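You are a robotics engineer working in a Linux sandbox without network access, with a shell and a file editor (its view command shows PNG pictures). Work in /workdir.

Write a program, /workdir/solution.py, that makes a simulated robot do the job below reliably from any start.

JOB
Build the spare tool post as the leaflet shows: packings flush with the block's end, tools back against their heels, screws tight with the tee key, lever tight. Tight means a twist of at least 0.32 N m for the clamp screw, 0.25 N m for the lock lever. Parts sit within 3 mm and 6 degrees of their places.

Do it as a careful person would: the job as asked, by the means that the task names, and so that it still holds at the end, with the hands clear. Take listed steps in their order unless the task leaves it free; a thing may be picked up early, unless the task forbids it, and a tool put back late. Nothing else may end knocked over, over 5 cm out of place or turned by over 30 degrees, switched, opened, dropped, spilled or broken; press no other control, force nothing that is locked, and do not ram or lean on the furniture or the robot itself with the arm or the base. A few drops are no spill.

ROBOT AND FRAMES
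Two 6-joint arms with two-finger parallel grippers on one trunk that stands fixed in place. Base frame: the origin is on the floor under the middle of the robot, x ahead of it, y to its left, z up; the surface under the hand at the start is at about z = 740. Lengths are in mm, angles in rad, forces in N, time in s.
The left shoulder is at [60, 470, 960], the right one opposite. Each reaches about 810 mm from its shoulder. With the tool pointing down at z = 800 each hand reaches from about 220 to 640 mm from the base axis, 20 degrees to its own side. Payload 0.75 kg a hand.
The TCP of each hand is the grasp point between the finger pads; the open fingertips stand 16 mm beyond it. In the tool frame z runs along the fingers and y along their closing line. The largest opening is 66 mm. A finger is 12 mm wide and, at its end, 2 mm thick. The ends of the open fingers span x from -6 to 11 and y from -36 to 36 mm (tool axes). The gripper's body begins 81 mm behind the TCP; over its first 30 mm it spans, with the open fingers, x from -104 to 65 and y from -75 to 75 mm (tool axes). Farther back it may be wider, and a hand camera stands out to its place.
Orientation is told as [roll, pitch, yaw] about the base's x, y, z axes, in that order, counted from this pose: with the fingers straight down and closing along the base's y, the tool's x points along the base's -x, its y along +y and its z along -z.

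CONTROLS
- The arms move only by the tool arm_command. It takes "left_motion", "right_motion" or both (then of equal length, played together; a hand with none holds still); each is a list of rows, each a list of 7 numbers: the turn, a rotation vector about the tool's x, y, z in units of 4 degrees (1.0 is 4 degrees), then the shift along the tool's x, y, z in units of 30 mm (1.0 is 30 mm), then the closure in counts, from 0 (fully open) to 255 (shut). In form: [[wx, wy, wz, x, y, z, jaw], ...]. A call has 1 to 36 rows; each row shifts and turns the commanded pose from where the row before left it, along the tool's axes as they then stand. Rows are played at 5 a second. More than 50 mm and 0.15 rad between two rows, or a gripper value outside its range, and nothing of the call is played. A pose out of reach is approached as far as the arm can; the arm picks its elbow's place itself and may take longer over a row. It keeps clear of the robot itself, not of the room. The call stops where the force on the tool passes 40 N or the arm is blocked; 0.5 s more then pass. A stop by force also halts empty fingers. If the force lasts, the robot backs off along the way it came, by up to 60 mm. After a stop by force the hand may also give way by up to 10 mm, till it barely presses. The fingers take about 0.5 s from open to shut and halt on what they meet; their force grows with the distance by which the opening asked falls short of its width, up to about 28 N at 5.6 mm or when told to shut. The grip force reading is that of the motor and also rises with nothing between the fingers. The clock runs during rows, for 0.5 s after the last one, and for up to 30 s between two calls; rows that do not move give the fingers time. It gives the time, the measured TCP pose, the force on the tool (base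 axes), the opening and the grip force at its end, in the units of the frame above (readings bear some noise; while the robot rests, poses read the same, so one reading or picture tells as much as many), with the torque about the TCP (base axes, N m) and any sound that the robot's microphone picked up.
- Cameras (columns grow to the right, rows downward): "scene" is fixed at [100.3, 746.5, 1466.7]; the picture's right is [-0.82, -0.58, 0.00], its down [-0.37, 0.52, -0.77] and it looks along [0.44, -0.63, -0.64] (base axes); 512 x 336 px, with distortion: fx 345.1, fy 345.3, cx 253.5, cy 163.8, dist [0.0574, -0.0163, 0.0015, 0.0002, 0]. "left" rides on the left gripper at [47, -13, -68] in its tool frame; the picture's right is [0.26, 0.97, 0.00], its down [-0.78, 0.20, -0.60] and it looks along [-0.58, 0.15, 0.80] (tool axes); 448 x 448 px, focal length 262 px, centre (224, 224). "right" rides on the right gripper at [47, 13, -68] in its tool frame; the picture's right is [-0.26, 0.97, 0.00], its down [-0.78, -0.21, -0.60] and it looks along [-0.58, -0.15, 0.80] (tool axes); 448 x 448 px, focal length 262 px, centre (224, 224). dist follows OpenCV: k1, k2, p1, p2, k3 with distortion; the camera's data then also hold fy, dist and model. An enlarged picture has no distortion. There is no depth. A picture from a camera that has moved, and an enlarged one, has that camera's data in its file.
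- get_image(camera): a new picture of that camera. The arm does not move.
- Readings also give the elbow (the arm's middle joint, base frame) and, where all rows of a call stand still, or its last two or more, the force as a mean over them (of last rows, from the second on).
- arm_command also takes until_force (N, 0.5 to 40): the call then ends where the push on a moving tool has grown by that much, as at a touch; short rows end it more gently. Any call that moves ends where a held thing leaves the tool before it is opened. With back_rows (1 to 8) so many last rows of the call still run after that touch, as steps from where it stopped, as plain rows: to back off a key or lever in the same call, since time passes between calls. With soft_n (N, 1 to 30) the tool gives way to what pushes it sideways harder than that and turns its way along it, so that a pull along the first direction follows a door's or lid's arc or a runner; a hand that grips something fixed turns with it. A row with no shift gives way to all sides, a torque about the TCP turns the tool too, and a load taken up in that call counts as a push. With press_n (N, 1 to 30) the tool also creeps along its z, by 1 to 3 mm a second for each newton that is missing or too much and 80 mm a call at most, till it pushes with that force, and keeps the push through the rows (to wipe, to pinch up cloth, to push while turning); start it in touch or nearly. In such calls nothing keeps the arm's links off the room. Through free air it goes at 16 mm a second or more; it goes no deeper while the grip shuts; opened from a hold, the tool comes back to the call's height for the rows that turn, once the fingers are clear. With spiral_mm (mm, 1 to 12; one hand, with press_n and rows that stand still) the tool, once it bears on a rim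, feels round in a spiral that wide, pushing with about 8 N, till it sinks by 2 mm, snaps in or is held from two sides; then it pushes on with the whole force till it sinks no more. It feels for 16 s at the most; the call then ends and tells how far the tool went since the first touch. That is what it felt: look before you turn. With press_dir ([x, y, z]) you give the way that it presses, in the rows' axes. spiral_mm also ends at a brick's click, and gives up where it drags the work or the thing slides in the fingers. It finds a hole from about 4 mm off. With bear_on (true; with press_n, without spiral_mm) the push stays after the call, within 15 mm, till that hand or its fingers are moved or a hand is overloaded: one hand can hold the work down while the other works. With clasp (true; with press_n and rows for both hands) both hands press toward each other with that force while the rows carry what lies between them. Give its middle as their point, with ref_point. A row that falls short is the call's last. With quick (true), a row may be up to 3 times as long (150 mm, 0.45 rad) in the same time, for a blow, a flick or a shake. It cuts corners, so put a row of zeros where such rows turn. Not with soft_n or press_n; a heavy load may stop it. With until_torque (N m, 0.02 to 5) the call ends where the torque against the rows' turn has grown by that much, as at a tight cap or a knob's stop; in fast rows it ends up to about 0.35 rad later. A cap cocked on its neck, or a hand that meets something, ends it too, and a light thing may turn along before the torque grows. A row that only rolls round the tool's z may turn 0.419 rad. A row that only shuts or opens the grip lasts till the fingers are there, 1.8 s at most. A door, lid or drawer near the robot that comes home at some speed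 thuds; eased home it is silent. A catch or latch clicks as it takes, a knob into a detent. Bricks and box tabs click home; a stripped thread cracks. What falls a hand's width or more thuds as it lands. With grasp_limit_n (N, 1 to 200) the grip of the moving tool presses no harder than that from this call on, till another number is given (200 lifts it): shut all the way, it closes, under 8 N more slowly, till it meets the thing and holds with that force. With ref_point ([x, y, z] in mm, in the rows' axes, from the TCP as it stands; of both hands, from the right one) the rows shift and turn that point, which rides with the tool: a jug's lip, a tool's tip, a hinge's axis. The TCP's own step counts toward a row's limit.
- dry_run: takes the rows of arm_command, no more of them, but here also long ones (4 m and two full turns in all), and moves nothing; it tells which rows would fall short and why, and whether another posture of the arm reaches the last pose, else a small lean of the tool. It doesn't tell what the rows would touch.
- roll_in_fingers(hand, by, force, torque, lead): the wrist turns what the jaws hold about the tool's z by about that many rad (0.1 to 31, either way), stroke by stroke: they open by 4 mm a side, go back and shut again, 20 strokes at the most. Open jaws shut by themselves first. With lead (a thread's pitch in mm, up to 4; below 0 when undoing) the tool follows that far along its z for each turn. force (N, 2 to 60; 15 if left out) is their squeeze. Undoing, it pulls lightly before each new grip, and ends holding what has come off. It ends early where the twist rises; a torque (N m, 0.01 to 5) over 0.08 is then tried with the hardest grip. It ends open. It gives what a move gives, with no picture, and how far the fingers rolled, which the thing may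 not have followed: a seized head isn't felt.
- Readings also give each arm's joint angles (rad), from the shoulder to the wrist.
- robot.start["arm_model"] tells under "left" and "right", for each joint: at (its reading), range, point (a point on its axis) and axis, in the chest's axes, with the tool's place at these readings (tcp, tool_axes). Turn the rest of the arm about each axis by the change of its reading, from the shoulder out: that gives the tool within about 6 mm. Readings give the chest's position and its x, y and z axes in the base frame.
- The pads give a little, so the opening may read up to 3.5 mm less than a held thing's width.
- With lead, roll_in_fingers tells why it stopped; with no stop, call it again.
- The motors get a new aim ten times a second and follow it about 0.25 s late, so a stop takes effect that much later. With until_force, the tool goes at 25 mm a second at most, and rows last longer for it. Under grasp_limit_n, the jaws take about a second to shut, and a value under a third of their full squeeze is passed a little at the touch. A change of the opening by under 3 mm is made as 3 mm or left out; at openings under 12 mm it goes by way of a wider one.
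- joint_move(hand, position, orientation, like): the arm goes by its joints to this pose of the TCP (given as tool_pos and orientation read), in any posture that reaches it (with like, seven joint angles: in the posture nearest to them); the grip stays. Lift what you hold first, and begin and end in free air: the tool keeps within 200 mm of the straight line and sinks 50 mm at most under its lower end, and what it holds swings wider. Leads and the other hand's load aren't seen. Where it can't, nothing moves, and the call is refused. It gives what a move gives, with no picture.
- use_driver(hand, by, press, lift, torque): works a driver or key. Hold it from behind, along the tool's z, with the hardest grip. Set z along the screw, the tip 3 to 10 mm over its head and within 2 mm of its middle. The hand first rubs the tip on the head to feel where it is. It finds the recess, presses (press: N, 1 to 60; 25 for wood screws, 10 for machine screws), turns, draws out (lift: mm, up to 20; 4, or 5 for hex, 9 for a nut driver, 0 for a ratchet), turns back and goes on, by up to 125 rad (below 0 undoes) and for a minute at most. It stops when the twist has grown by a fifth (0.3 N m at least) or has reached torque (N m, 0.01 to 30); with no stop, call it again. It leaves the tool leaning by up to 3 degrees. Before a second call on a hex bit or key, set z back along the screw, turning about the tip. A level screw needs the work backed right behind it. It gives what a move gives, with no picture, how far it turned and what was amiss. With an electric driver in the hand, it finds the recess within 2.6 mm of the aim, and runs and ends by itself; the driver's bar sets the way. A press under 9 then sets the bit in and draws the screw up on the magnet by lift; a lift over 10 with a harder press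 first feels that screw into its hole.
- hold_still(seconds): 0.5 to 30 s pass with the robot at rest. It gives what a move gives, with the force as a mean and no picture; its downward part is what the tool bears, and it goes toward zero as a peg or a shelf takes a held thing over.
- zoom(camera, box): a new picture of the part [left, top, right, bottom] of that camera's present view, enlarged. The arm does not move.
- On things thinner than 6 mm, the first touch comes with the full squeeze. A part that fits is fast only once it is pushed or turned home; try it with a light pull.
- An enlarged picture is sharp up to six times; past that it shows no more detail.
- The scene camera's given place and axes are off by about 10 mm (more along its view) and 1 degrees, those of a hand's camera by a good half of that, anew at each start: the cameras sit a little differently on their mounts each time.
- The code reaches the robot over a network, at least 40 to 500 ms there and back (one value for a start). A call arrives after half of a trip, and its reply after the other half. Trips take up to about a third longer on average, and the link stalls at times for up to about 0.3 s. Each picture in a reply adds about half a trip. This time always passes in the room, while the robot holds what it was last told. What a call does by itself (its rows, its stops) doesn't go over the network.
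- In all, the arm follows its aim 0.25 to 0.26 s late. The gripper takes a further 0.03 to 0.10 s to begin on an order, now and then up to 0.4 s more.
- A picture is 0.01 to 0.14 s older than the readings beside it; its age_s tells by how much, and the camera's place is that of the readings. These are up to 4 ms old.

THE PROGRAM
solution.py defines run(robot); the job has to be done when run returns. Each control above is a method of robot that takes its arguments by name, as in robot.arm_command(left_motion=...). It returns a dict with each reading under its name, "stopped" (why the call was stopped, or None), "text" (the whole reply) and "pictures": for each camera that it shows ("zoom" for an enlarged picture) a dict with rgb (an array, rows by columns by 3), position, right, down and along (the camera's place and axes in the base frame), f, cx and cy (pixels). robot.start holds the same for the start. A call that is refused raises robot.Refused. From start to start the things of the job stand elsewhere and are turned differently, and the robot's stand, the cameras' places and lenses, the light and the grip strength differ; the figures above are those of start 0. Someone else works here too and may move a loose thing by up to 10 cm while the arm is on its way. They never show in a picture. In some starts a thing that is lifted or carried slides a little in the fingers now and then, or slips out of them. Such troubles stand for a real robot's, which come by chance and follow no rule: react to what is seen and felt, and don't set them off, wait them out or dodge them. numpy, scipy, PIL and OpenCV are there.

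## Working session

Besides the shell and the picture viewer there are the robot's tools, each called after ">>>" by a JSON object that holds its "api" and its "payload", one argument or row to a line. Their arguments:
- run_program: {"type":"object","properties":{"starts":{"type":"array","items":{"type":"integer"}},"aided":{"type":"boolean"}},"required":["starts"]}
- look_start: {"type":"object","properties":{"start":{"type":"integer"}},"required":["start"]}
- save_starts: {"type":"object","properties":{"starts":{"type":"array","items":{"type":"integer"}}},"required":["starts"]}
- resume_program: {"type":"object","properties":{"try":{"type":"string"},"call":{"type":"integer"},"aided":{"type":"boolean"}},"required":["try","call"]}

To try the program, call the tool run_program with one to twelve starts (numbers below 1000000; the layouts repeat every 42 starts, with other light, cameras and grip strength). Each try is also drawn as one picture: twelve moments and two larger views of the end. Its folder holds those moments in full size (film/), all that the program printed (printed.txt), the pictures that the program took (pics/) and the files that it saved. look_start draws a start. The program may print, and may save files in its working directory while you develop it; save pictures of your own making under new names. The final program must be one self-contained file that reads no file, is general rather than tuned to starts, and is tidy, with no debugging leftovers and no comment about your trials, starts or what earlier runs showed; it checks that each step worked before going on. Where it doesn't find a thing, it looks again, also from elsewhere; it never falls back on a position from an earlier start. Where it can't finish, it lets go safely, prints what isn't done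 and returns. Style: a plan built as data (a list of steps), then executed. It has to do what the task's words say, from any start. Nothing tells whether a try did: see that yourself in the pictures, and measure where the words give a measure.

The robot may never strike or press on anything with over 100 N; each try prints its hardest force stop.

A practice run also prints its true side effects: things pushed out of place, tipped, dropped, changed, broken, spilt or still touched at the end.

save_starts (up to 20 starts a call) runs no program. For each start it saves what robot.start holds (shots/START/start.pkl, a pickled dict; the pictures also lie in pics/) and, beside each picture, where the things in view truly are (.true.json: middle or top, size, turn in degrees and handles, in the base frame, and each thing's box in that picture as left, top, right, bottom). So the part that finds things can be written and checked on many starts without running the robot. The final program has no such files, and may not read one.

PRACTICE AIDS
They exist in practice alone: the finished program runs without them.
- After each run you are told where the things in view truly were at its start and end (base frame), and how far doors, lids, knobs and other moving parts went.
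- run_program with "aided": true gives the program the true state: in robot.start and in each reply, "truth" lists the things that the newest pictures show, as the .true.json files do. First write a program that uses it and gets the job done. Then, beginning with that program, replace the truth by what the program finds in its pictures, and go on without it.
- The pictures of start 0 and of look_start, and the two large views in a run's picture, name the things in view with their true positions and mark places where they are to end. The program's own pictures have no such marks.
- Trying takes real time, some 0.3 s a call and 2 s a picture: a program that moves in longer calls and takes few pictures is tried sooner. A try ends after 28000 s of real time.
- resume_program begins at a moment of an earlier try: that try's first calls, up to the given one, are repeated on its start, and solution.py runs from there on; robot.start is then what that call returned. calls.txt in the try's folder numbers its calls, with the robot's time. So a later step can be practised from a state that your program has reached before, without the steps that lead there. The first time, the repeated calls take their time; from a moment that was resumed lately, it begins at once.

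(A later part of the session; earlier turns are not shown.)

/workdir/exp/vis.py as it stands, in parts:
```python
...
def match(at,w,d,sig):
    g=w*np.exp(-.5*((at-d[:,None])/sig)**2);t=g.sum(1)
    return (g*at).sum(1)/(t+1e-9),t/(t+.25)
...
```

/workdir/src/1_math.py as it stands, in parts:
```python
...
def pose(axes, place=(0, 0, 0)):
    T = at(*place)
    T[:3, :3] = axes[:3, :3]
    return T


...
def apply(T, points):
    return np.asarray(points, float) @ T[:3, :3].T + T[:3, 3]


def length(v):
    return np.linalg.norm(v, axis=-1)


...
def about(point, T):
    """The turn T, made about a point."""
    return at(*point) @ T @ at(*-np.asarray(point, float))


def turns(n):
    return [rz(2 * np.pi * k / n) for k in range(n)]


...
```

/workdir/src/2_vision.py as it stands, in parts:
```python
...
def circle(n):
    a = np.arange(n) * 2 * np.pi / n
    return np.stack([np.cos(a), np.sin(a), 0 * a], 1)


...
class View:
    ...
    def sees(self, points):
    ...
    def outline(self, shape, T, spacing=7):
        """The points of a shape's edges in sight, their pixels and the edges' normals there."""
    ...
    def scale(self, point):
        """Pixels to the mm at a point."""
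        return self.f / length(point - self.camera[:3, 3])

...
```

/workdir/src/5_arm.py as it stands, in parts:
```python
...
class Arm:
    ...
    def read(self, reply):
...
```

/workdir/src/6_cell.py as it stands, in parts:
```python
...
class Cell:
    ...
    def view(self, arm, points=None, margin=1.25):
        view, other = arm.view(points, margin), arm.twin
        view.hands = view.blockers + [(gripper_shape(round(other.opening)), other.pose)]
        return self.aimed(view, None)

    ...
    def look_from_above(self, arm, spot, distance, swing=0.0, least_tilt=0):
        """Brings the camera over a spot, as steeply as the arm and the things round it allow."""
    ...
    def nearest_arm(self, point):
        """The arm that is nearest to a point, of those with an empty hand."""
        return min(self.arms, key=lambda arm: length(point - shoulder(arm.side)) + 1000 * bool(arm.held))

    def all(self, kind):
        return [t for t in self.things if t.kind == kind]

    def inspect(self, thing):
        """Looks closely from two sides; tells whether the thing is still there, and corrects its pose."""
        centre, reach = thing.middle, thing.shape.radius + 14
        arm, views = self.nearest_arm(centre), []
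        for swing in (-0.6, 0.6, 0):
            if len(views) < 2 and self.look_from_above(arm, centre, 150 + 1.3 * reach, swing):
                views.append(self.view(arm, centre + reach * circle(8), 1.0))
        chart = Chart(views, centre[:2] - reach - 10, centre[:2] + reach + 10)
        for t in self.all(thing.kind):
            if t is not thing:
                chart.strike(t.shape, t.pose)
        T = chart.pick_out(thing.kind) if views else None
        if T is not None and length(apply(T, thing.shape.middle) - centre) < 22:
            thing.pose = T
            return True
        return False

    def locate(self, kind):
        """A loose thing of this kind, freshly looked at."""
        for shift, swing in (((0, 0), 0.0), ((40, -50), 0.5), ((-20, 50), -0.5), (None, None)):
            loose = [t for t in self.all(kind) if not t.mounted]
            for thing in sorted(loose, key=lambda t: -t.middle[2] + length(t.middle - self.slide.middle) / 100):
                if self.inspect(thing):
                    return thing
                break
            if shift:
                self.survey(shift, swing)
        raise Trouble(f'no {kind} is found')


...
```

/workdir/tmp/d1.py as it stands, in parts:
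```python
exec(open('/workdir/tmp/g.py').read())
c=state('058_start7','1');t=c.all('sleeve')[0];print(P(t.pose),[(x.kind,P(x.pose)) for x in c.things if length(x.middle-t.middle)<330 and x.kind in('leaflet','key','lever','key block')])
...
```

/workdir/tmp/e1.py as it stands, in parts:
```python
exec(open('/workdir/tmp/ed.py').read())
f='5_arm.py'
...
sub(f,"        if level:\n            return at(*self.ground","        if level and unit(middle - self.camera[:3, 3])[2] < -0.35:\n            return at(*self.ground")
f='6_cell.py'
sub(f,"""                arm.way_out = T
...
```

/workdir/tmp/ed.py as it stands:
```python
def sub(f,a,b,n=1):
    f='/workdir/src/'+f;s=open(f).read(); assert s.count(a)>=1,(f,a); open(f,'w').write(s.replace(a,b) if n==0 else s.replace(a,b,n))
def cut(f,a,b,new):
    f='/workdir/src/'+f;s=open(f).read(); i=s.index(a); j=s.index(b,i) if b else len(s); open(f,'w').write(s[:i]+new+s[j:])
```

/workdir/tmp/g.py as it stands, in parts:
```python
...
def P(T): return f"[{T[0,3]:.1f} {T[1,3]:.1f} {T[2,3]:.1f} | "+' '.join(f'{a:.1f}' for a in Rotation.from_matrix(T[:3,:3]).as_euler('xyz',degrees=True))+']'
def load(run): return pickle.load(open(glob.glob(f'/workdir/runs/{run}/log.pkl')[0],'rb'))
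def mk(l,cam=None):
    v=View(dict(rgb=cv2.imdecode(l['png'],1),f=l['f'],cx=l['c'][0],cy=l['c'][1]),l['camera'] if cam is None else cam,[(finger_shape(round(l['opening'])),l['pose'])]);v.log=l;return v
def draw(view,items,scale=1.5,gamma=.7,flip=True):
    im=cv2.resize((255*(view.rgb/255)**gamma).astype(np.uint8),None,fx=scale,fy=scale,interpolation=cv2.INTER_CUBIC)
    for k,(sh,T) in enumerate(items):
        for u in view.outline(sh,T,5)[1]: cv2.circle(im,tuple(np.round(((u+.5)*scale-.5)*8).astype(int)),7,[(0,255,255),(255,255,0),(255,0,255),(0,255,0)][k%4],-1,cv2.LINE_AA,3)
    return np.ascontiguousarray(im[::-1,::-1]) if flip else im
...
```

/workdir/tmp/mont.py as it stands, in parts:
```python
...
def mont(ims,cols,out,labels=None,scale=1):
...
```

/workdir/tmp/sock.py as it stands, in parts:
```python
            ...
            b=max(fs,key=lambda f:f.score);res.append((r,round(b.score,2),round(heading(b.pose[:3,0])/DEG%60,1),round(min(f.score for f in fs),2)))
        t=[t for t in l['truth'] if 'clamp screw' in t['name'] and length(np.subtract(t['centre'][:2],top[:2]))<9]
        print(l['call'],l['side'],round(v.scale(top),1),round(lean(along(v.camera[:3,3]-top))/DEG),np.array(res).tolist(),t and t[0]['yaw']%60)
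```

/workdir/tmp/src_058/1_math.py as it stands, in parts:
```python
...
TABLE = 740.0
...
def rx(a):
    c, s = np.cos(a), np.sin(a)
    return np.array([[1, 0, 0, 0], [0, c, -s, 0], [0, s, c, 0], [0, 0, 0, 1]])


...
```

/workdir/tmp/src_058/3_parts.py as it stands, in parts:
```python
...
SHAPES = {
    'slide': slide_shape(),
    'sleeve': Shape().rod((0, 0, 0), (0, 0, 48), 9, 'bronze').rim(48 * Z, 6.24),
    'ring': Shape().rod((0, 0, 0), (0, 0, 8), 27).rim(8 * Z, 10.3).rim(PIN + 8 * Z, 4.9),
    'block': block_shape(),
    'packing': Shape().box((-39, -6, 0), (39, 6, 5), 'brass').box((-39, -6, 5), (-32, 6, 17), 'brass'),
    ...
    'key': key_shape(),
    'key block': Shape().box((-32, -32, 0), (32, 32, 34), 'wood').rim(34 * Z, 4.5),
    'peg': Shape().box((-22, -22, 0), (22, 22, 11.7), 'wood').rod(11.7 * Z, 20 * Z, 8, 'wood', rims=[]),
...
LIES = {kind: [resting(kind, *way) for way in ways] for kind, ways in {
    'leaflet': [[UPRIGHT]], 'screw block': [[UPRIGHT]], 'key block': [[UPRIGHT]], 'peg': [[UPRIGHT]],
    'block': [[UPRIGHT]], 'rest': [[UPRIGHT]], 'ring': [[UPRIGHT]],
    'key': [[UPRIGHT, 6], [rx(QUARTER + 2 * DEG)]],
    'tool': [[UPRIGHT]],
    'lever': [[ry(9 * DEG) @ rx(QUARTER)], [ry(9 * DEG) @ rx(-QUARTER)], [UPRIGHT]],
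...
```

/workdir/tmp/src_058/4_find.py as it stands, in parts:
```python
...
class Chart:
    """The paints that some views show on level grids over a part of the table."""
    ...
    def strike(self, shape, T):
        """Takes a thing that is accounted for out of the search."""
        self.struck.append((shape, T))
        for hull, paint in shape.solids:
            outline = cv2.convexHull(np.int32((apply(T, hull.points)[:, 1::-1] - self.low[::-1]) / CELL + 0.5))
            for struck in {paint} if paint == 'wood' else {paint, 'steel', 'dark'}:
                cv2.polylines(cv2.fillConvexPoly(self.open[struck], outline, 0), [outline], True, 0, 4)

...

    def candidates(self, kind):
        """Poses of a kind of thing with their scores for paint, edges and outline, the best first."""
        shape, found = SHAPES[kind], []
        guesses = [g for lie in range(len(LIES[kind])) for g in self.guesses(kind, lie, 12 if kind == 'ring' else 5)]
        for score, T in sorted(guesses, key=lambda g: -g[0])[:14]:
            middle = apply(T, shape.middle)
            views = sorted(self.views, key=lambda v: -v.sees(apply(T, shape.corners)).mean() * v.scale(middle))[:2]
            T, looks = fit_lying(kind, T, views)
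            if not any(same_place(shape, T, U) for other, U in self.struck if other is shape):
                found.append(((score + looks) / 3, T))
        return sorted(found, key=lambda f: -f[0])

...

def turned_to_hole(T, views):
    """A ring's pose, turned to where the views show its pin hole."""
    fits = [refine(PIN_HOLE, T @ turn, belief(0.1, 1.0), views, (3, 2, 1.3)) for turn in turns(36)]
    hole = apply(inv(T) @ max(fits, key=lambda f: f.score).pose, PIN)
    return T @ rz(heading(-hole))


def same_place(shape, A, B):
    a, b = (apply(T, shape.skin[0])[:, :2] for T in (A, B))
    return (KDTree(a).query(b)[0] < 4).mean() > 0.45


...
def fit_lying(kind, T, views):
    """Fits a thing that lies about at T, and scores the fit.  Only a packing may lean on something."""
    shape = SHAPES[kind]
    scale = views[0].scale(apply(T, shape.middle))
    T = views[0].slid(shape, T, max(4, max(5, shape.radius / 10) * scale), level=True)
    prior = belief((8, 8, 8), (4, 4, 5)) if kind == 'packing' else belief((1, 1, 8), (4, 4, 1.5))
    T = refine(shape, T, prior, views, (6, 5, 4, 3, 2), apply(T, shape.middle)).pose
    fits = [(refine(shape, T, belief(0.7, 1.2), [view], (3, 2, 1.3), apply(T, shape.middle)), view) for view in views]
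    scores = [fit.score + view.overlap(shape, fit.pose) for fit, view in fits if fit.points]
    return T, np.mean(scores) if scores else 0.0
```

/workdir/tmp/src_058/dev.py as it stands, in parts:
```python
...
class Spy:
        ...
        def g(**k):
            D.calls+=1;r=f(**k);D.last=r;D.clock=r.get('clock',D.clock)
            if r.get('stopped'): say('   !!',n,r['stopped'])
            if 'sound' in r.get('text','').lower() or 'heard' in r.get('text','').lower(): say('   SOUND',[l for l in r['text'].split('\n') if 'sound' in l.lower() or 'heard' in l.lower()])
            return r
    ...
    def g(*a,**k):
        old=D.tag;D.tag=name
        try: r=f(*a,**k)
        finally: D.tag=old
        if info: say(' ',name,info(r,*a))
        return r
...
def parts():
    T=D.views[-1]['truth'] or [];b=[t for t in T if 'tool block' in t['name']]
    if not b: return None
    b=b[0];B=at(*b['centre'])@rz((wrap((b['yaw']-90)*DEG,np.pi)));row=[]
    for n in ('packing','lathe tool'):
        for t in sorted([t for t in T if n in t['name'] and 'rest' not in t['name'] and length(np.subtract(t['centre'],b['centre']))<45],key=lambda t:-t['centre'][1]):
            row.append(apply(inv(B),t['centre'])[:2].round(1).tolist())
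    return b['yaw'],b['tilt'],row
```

View /workdir/tmp/m.png

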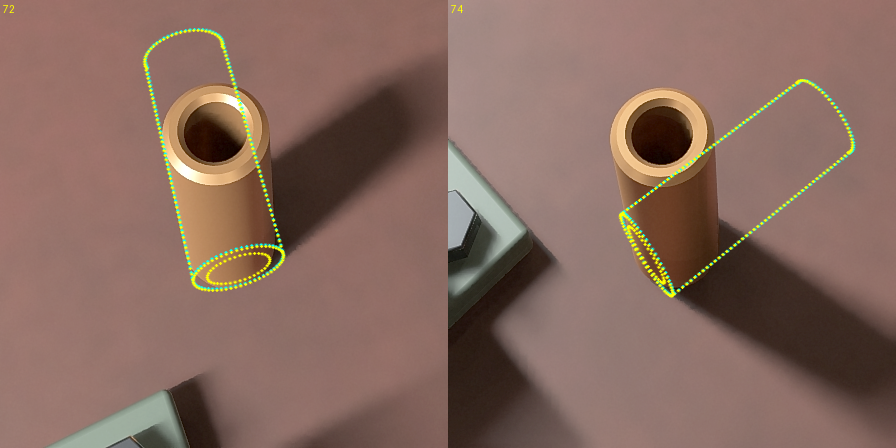

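```bash
cd /workdir && python - <<'E'
import json,glob,re
for d in sorted(glob.glob('shots/*'),key=lambda s:int(s.split('/')[1])):
    seen={}
    for f in glob.glob(d+'/**/*.true.json',recursive=True):
        J=json.load(open(f));J=J if isinstance(J,list) else J.get('things',J)
        for t in J:
            if isinstance(t,dict): seen[t['name'],tuple(t['centre'])]=t
    print(d,[(t['name'][:14],int(t['centre'][2]),t['tilt']) for t in seen.values() if t.get('tilt') and 'screw' not in t['name'] or 'heeled' in t['name']])
E
ls tmp | head -100 | tr '\n' ' '
```

```text
shots/0 [('heeled packing', 748, 0), ('heeled packing', 748, 0), ('lock lever', 751, 90)]
shots/1 [('heeled packing', 748, 0), ('heeled packing', 748, 0), ('lock lever', 751, 90)]
shots/2 [('heeled packing', 758, 27), ('heeled packing', 748, 0), ('lock lever', 751, 90)]
shots/3 [('heeled packing', 748, 0), ('heeled packing', 761, 19), ('lock lever', 751, 90)]
shots/4 [('heeled packing', 748, 0), ('heeled packing', 748, 0), ('lock lever', 751, 90)]
shots/5 [('heeled packing', 748, 0), ('heeled packing', 756, 0), ('lock lever', 751, 90)]
shots/6 [('heeled packing', 748, 0), ('heeled packing', 748, 0), ('lock lever', 751, 90)]
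shots/7 [('heeled packing', 748, 0), ('heeled packing', 759, 19)]
shots/8 [('heeled packing', 751, 91), ('heeled packing', 748, 0), ('lock lever', 751, 90)]
shots/9 [('heeled packing', 748, 0), ('heeled packing', 748, 0), ('lock lever', 751, 90)]
shots/10 [('heeled packing', 748, 0), ('heeled packing', 758, 14), ('lock lever', 751, 90)]
shots/11 [('heeled packing', 748, 0), ('heeled packing', 748, 0), ('lock lever', 751, 90)]
shots/12 [('heeled packing', 748, 0), ('heeled packing', 762, 0), ('lock lever', 751, 90)]
shots/13 [('heeled packing', 748, 0), ('heeled packing', 748, 0), ('lock lever', 751, 90)]
shots/14 [('heeled packing', 756, 13), ('heeled packing', 748, 0), ('lock lever', 751, 90)]
shots/15 [('heeled packing', 748, 0), ('heeled packing', 748, 0), ('lock lever', 751, 90)]
shots/16 [('heeled packing', 758, 26), ('heeled packing', 751, 5), ('lock lever', 751, 90)]
shots/17 [('heeled packing', 748, 0), ('heeled packing', 748, 0)]
shots/18 [('heeled packing', 748, 0), ('heeled packing', 756, 14), ('lock lever', 751, 90)]
shots/19 [('heeled packing', 748, 0), ('heeled packing', 752, 16), ('lock lever', 751, 90)]
ba1.py body.py cal.py col.pkl col.py d1.py det.py det2.py e1.py e2.py ed.py f_arm.py f_fing.py f_fing2.py f_fr.py f_link.py f_parts.py f_slide.py found0.pkl found1.pkl found10.pkl found11.pkl found2.pkl found3.pkl found4.pkl found5.pkl found6.pkl found7.pkl found8.pkl found9.pkl g.py geo.py h.py ins.py keep.pkl key.py kin.py lv.py lv2.py m.png m1.png m2.png mont.py mv.py o1 o1.txt o2 o2.txt pl.py pl2.py pl3.py q.py r2.py r3.py r4.py reach.py s.py short.py sl.py slide.pkl sock.py src_058 src_bak1 st.py t.py th.py tip.py tt.py undef.py v1.py v2.py v3.py v4.py 
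```

```bash
cd /workdir && cat > tmp/e2.py <<'E'
exec(open('/workdir/tmp/ed.py').read())
f='4_find.py'
cut(f,"    def candidates(self, kind):","def turned_to_hole",'''    def candidates(self, kind, hints=()):
        """Poses of a kind of thing, each with its scores for the paint and for the edges and outline."""
        shape, found = SHAPES[kind], []
        guesses = [g for lie in range(len(LIES[kind])) for g in self.guesses(kind, lie, 12 if kind == 'ring' else 5)]
        for score, T in sorted(guesses, key=lambda g: -g[0])[:14] + [(0.5, T) for T in hints]:
            middle = apply(T, shape.middle)
            views = sorted(self.views, key=lambda v: -v.sees(apply(T, shape.corners)).mean() * v.scale(middle))[:2]
            T, looks = fit_lying(kind, T, views)
            if not any(same_place(shape, T, U) for other, U in self.struck if other is shape):
                found.append((score, looks, T))
        return found

    def pick_out(self, kind):
        """The pose of the clearest thing of a kind that is not yet accounted for, or None."""
        score, looks, T = max(self.candidates(kind), key=lambda c: c[0] + c[1], default=(0, 0, None))
        if score + looks > 1.26:
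            self.strike(SHAPES[kind], T)
            return T

    def confirm(self, kind, last):
        """The exact pose of a thing that was last seen at a pose, or None if it is gone."""
        middle, hints = SHAPES[kind].middle, [last]
        for _ in range(1 + 2 * (kind == 'packing')):
            near = [c for c in self.candidates(kind, hints) if length(apply(c[2], middle) - apply(last, middle)) < 22]
            _, looks, T = max(near, key=lambda c: c[1], default=(0, 0, last))
            hints = [T @ about(middle * X, turn @ rx(roll)) for turn in turns(2) for roll in (0, 0.4, -0.4)]
        if looks > 0.9:
            return turned_to_hole(T, self.views) if kind == 'ring' else T


''')
f='6_cell.py'
cut(f,"    def inspect(self, thing):","    def locate(",'''    def inspect(self, thing):
        """Looks closely from two sides; tells whether the thing is still there, and corrects its pose."""
        centre, reach = thing.middle, thing.shape.radius + 14
        arm, views = self.nearest_arm(centre), []
        for swing in (-0.6, 0.6, 0):
            if len(views) < 2 and self.look_from_above(arm, centre, 150 + 1.3 * reach, swing, 15 * (thing.kind == 'packing')):
                views.append(self.view(arm, centre + reach * circle(8), 1.0))
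        if not views:
            return True
        chart = Chart(views, centre[:2] - reach - 10, centre[:2] + reach + 10)
        for t in self.all(thing.kind):
            if t is not thing:
                chart.strike(t.shape, t.pose)
        T = chart.confirm(thing.kind, thing.pose)
        thing.pose = thing.pose if T is None else T
        return T is not None

''')
E
python tmp/e2.py; cat > tmp/ins2.py <<'E'
# ins2.py runs... : replay all inspects
exec(open('/workdir/tmp/g.py').read())
import re,os,time
ims=[];lab=[];KIND=os.environ.get('K');NAMES={'block':'slotted','key':'tee key','tool':'lathe tool','packing':'heeled','screw':'clamp screw','key block':'key block','lever':'lock lever'}
for run in sys.argv[1:]:
    L=load(run)
    for line in open(f'/workdir/runs/{run}/log.txt'):
        m=re.match(r'\s*(\d+)\s+\d+s\s+inspect (.*) (True|False) \[(.*?)\|(.*?)\]',line)
        if not m or KIND and m[2]!=KIND: continue
        n,kind=int(m[1]),m[2];last=pose(Rotation.from_euler('xyz',[float(v) for v in m[5].split()],degrees=True).as_matrix(),[float(v) for v in m[4].split()])
        ls=[l for l in L if n-6<=l['call']<=n and l['tag']=='inspect'][-2:]
        if not ls: continue
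        views=[mk(l) for l in ls];sh=SHAPES[kind];reach=sh.radius+14;c=apply(last,sh.middle)[:2];ch=Chart(views,c-reach-10,c+reach+10);t0=time.time()
        T=ch.confirm(kind,last);dt=time.time()-t0
        tr=[(t['centre'],t['yaw'],t['tilt']) for t in ls[-1]['truth'] or [] if NAMES.get(kind,kind) in t['name'] and length(np.subtract(t['centre'][:2],c))<30]
        looks=fit_lying(kind,last if T is None else T,views)[1]
        print(run[4:],n,kind,m[3],P(last),'->',None if T is None else P(T),f'{looks:.2f} {dt:.1f}s',tr[:1])
        if T is not None: ims.append(draw(views[-1],[(sh,T)],.7));lab.append(f'{run[4:]} {n}')
mont(ims,min(6,len(ims)),'tmp/m.png',lab)
E
K=packing python tmp/ins2.py 058_start2 058_start7 058_start10 058_start11 058_start1
```

```text
start2 194 packing True [311.8 409.2 747.9 | 8.9 5.6 -45.7] -> [310.4 408.0 750.3 | -26.4 6.9 -45.4] 1.47 2.7s [([313.0, 408.0, 758.0], -132.0, 27)]
start2 254 packing True [272.5 302.2 736.6 | -10.0 -5.2 58.7] -> [271.9 300.2 733.3 | -9.6 1.7 57.3] 1.67 2.5s [([270.0, 300.0, 748.0], 148.0, 0)]
start2 272 packing True [272.4 303.1 740.4 | -11.2 -10.9 60.0] -> [272.7 303.3 740.3 | -13.2 -13.3 60.8] 1.63 2.6s [([270.0, 300.0, 748.0], 148.0, 0)]
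start2 344 packing True [370.9 265.8 736.3 | 3.4 -1.0 -89.0] -> [370.8 265.7 736.2 | 2.1 -1.2 -89.0] 1.71 2.4s [([369.0, 264.0, 748.0], -178.0, 0)]
start7 375 packing True [455.4 254.0 751.6 | 11.0 -15.9 128.6] -> [455.4 253.9 751.6 | 12.3 -15.7 128.5] 1.59 2.5s [([461.0, 255.0, 759.0], 42.0, 19)]
start7 423 packing True [449.3 348.9 740.5 | 0.1 0.0 -172.5] -> [449.3 348.9 740.5 | -0.7 -0.0 -172.5] 1.62 2.7s [([452.0, 349.0, 748.0], 98.0, 0)]
start7 443 packing True [339.1 92.0 740.9 | 2.1 0.0 -89.8] -> [339.1 92.0 740.8 | 1.4 -0.2 -89.8] 1.80 2.7s [([344.0, 93.0, 748.0], -179.0, 0)]
start10 247 packing True [365.3 401.0 749.6 | 1.0 -15.2 -162.5] -> [365.3 401.0 749.8 | 1.7 -15.3 -162.6] 1.48 2.8s [([371.0, 395.0, 758.0], 107.0, 14)]
start10 292 packing True [275.7 453.4 739.6 | -0.1 -0.5 158.3] -> [275.6 453.4 739.9 | -0.2 -1.3 158.3] 1.58 2.6s [([281.0, 448.0, 748.0], 68.0, 0)]
start10 313 packing True [469.3 200.8 738.9 | -3.3 -1.8 91.0] -> [469.2 201.0 739.0 | -2.7 0.8 90.5] 1.72 2.6s [([469.0, 193.0, 748.0], 0.0, 0)]
start11 241 packing True [310.0 251.7 739.2 | 1.9 -1.1 -101.1] -> [310.0 251.7 739.2 | 1.4 -1.1 -101.1] 1.76 2.6s [([310.0, 252.0, 748.0], 169.0, 0)]
start11 281 packing True [236.6 391.4 739.1 | 0.8 -1.8 -103.6] -> [236.6 391.4 739.1 | 0.8 -1.8 -103.6] 1.75 2.8s [([236.0, 391.0, 748.0], 167.0, 0)]
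start11 299 packing True [421.8 371.4 739.2 | -0.4 -0.1 29.5] -> [421.8 371.4 739.5 | -0.4 -0.2 29.5] 1.82 2.5s [([421.0, 373.0, 748.0], -60.0, 0)]
start1 189 packing True [420.2 421.5 741.0 | -1.6 0.2 163.0] -> [420.1 421.4 741.3 | -0.3 0.2 162.8] 1.66 2.4s [([421.0, 425.0, 748.0], 73.0, 0)]
start1 223 packing True [338.1 321.4 741.6 | 2.8 -0.9 -134.3] -> [338.2 321.5 741.9 | 3.3 0.8 -134.1] 1.61 2.5s [([339.0, 325.0, 748.0], 136.0, 0)]
start1 243 packing True [350.3 94.3 739.1 | 1.8 -1.4 -90.9] -> [350.3 94.3 739.1 | 1.8 -1.5 -90.9] 1.77 2.6s [([353.0, 98.0, 748.0], 180.0, 0)]
```

```bash
cd /workdir && cat > tmp/e3.py <<'E'
exec(open('/workdir/tmp/ed.py').read())
f='4_find.py'
sub(f,"    return T, np.mean(scores) if scores else 0.0","    sunk = max(0, TABLE - 2.5 - apply(T, shape.corners)[:, 2].min())\n    return T, np.mean(scores or [0]) - 0.06 * sunk")
E
python tmp/e3.py; python tmp/ins2.py 058_start2 058_start7 058_start10 | cut -c1-170
```

```text
start2 78 sleeve True [280.8 77.9 740.0 | -0.1 -0.1 -0.0] -> [280.8 77.9 740.0 | -0.1 -0.1 0.0] 1.64 0.4s [([280.0, 77.0, 764.0], -25.0, 0)]
start2 105 ring True [419.6 293.0 739.3 | 0.7 -0.3 130.8] -> [419.5 293.0 739.4 | 1.3 -0.3 130.8] 1.64 1.1s [([418.0, 291.0, 744.0], 42.0, 0)]
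start2 142 block True [311.8 160.9 739.9 | 0.0 -0.3 144.5] -> [311.8 160.9 739.9 | -0.0 0.3 -35.5] 1.68 0.6s [([311.0, 159.0, 761.0], -125.0, 0)]
start2 194 packing True [311.8 409.2 747.9 | 8.9 5.6 -45.7] -> [310.4 408.0 750.3 | -26.4 6.9 -45.4] 1.47 2.8s [([313.0, 408.0, 758.0], -132.0, 27)]
start2 254 packing True [272.5 302.2 736.6 | -10.0 -5.2 58.7] -> [271.1 301.3 739.3 | 4.7 -1.0 -122.5] 1.58 2.6s [([270.0, 300.0, 748.0], 148.0, 0)]
start2 272 packing True [272.4 303.1 740.4 | -11.2 -10.9 60.0] -> [271.1 301.2 739.5 | 4.8 -1.4 -122.5] 1.56 2.7s [([270.0, 300.0, 748.0], 148.0, 0)]
start2 344 packing True [370.9 265.8 736.3 | 3.4 -1.0 -89.0] -> [370.9 265.8 736.9 | 4.8 -0.8 -89.0] 1.55 2.6s [([369.0, 264.0, 748.0], -178.0, 0)]
start2 414 tool True [511.2 352.7 740.0 | 0.5 -0.3 -134.3] -> [511.2 352.6 740.0 | 0.8 -0.5 -134.4] 1.80 0.4s [([510.0, 351.0, 746.0], 136.0, 0)]
start2 438 tool False [510.6 353.2 738.6 | -0.6 -0.2 -134.3] -> None 0.02 0.4s []
start2 472 tool True [501.1 285.1 738.9 | -0.0 -0.2 85.4] -> [501.2 285.1 738.5 | -0.0 -0.3 85.4] 1.66 0.3s [([500.0, 284.0, 746.0], -13.0, 90)]
start2 520 tool True [337.5 251.8 738.9 | -0.1 -0.2 -122.4] -> [337.6 251.8 738.4 | -0.2 -0.3 -122.5] 1.70 0.4s [([336.0, 250.0, 746.0], -38.0, 90)]
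start7 74 sleeve False [586.1 -222.0 739.9 | 0.0 -0.1 0.0] -> [586.2 -222.9 739.9 | 0.1 -0.5 0.0] 1.36 0.4s [([593.0, -220.0, 764.0], -105.0, 0)]
start7 108 sleeve False [586.2 -221.9 739.9 | 0.0 -0.1 0.0] -> [586.3 -223.0 740.1 | 0.0 -0.5 0.0] 1.36 0.4s [([593.0, -220.0, 764.0], -105.0, 0)]
start7 142 sleeve False [585.8 -223.2 740.2 | -0.1 0.0 0.0] -> [586.5 -222.8 740.0 | 0.1 -0.5 0.1] 1.36 0.4s [([593.0, -220.0, 764.0], -105.0, 0)]
start7 176 sleeve False [585.6 -222.4 739.8 | 0.0 0.0 0.0] -> [586.5 -222.8 739.5 | 0.0 -0.5 0.0] 1.36 0.3s [([593.0, -220.0, 764.0], -105.0, 0)]
start7 184 sleeve True [586.5 -222.8 739.6 | 0.1 -0.5 -0.0] -> [586.5 -222.8 739.6 | 0.1 -0.5 0.0] 1.36 0.3s [([593.0, -220.0, 764.0], -105.0, 0)]
start7 218 ring True [522.5 165.8 739.5 | 0.3 1.1 31.9] -> [522.5 165.8 739.5 | 0.3 1.1 31.9] 1.67 0.9s [([526.0, 167.0, 744.0], -57.0, 0)]
start7 238 ring True [311.9 -6.0 739.6 | -0.1 0.1 30.2] -> [312.0 -6.0 739.6 | -0.2 -0.0 30.3] 1.63 1.1s [([317.0, -6.0, 744.0], -59.0, 0)]
start7 273 block True [402.4 138.0 740.3 | 0.0 -0.1 175.9] -> [402.4 138.0 740.3 | -0.0 0.1 -4.1] 1.80 0.5s [([407.0, 139.0, 761.0], 87.0, 0)]
start7 295 block False [403.1 138.0 741.3 | 0.2 0.0 -4.2] -> None 0.47 0.6s []
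start7 329 block True [327.3 -92.4 738.5 | 0.6 -0.3 -148.7] -> [327.3 -92.4 738.3 | 0.6 -0.3 -148.7] 1.60 0.5s [([333.0, -92.0, 761.0], 122.0, 0)]
start7 375 packing True [455.4 254.0 751.6 | 11.0 -15.9 128.6] -> [455.4 253.9 751.6 | 12.3 -15.7 128.5] 1.59 2.6s [([461.0, 255.0, 759.0], 42.0, 19)]
start7 423 packing True [449.3 348.9 740.5 | 0.1 0.0 -172.5] -> [449.3 348.9 740.5 | -0.7 -0.0 -172.5] 1.62 2.5s [([452.0, 349.0, 748.0], 98.0, 0)]
start7 443 packing True [339.1 92.0 740.9 | 2.1 0.0 -89.8] -> [339.1 92.0 740.8 | 1.4 -0.2 -89.8] 1.80 2.6s [([344.0, 93.0, 748.0], -179.0, 0)]
start7 513 tool True [549.5 326.2 739.9 | -0.2 -0.2 93.1] -> [549.5 326.2 739.8 | -0.3 -0.4 93.1] 1.71 0.4s [([552.0, 327.0, 746.0], 4.0, 0)]
start7 537 tool True [341.0 90.5 741.2 | -0.6 -0.2 90.5] -> [341.0 90.5 741.2 | -0.6 -0.2 90.5] 1.72 0.3s [([345.0, 92.0, 746.0], 1.0, 0)]
start7 603 tool True [655.3 254.3 738.3 | 0.0 -0.9 -112.2] -> [655.3 254.3 738.3 | 0.0 -0.9 -112.2] 1.78 0.4s [([658.0, 256.0, 746.0], 159.0, 0)]
start7 629 tool True [338.4 90.4 741.2 | 0.6 -0.4 -90.0] -> [338.4 90.4 741.6 | 1.0 -0.8 -90.0] 1.71 0.4s [([343.0, 91.0, 746.0], -179.0, 0)]
start7 688 screw True [406.4 -260.8 741.2 | 0.1 81.8 169.8] -> [406.4 -260.8 741.2 | 0.1 81.8 169.8] 1.43 0.4s [([399.0, -257.0, 745.0], -71.0, 81)]
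start7 821 screw True [309.9 -227.8 742.0 | 0.0 82.8 48.7] -> [309.9 -227.8 742.0 | 0.0 82.8 48.7] 1.36 0.4s [([327.0, -215.0, 745.0], 168.0, 81)]
start7 943 screw True [322.9 -267.5 741.7 | -0.0 81.7 -106.6] -> [323.0 -267.6 741.3 | 0.0 81.0 -106.8] 1.41 0.4s [([326.0, -281.0, 745.0], 135.0, 81)]
start7 963 screw True [302.2 -16.9 742.4 | -0.0 82.6 62.6] -> [302.2 -16.9 742.1 | 0.0 82.3 62.6] 1.33 0.4s [([314.0, -3.0, 745.0], -57.0, 81)]
start7 1211 screw True [325.0 -470.8 741.6 | 0.1 82.1 116.4] -> [324.9 -470.8 741.6 | 0.2 82.0 116.5] 1.38 0.4s [([327.0, -457.0, 745.0], -63.0, 81)]
start10 78 collar True [597.2 22.3 741.1 | -0.1 0.1 0.0] -> [597.2 22.3 741.1 | -0.1 0.1 0.0] 1.50 0.6s [([595.0, 13.0, 754.0], -141.0, 0)]
start10 99 sleeve True [334.9 -8.5 740.0 | 0.2 0.0 0.0] -> [334.9 -8.5 740.0 | 0.2 0.0 -0.0] 1.58 0.4s [([333.0, -15.0, 764.0], -115.0, 0)]
start10 151 ring True [591.6 141.9 739.5 | 0.2 0.1 120.1] -> [591.6 141.9 739.4 | 0.2 0.1 120.1] 1.65 1.0s [([590.0, 133.0, 744.0], 29.0, 0)]
start10 203 block True [467.6 229.6 738.8 | -0.6 0.5 -65.3] -> [467.6 229.6 738.8 | 0.6 -0.5 114.7] 1.69 0.5s [([469.0, 221.0, 761.0], 24.0, 0)]
start10 247 packing True [365.3 401.0 749.6 | 1.0 -15.2 -162.5] -> [365.3 401.0 749.8 | 1.7 -15.3 -162.6] 1.48 2.5s [([371.0, 395.0, 758.0], 107.0, 14)]
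start10 292 packing True [275.7 453.4 739.6 | -0.1 -0.5 158.3] -> [275.6 453.4 739.9 | -0.2 -1.3 158.3] 1.58 2.6s [([281.0, 448.0, 748.0], 68.0, 0)]
start10 313 packing True [469.3 200.8 738.9 | -3.3 -1.8 91.0] -> [469.2 201.0 739.0 | -2.7 0.8 90.5] 1.72 2.7s [([469.0, 193.0, 748.0], 0.0, 0)]
start10 369 tool True [325.6 243.4 739.8 | 0.1 0.0 -171.3] -> [325.6 243.4 739.8 | 0.2 -0.0 -171.4] 1.79 0.4s [([327.0, 238.0, 746.0], 98.0, 0)]
start10 407 tool True [472.6 528.1 738.8 | -0.5 -0.2 97.6] -> [472.6 528.1 738.8 | -0.5 -0.2 97.6] 1.67 0.4s [([478.0, 519.0, 746.0], 7.0, 0)]
start10 467 screw True [356.5 -133.8 742.6 | -0.0 82.4 74.6] -> [356.5 -133.8 742.2 | 0.0 82.1 74.6] 1.46 0.4s [([356.0, -126.0, 745.0], -107.0, 81)]
start10 590 screw True [383.0 -171.5 743.7 | -0.1 82.3 -2.8] -> [383.0 -171.5 743.6 | -0.1 81.9 -2.9] 1.38 0.4s [([393.0, -179.0, 745.0], 176.0, 81)]
start10 709 screw True [465.6 -194.1 743.2 | 0.0 82.1 1.2] -> [465.6 -194.1 743.2 | 0.0 82.1 1.2] 1.37 0.4s [([475.0, -201.0, 745.0], -119.0, 81)]
start10 729 screw True [309.1 86.1 744.4 | -0.0 82.5 92.8] -> [309.1 86.2 744.3 | -0.0 82.3 92.8] 1.42 0.5s [([308.0, 96.0, 745.0], -27.0, 81)]
start10 875 screw True [410.4 -310.3 742.4 | -0.0 82.7 32.1] -> [410.5 -310.3 742.1 | -0.0 82.5 32.1] 1.39 0.4s [([416.0, -309.0, 745.0], -149.0, 81)]
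start10 1047 key True [543.9 -312.5 746.0 | 0.5 -0.1 72.7] -> [543.7 -312.4 746.0 | 0.7 -0.1 72.7] 1.21 0.9s [([537.0, -321.0, 799.0], -109.0, 0)]
start10 1057 key True [545.3 -312.8 745.2 | -0.1 -0.1 72.9] -> [545.2 -312.7 745.2 | 0.1 0.1 -107.1] 1.26 0.8s [([537.0, -321.0, 799.0], -109.0, 0)]
start10 1067 key True [544.5 -312.7 745.2 | 0.3 -0.1 72.8] -> [544.5 -312.7 745.2 | 0.3 -0.1 72.8] 1.23 0.9s [([537.0, -321.0, 799.0], -109.0, 0)]
start10 1077 key True [544.4 -312.6 745.6 | 0.3 -0.1 72.8] -> [544.4 -312.7 745.6 | 0.3 -0.0 72.8] 1.22 0.8s [([537.0, -321.0, 799.0], -109.0, 0)]
```

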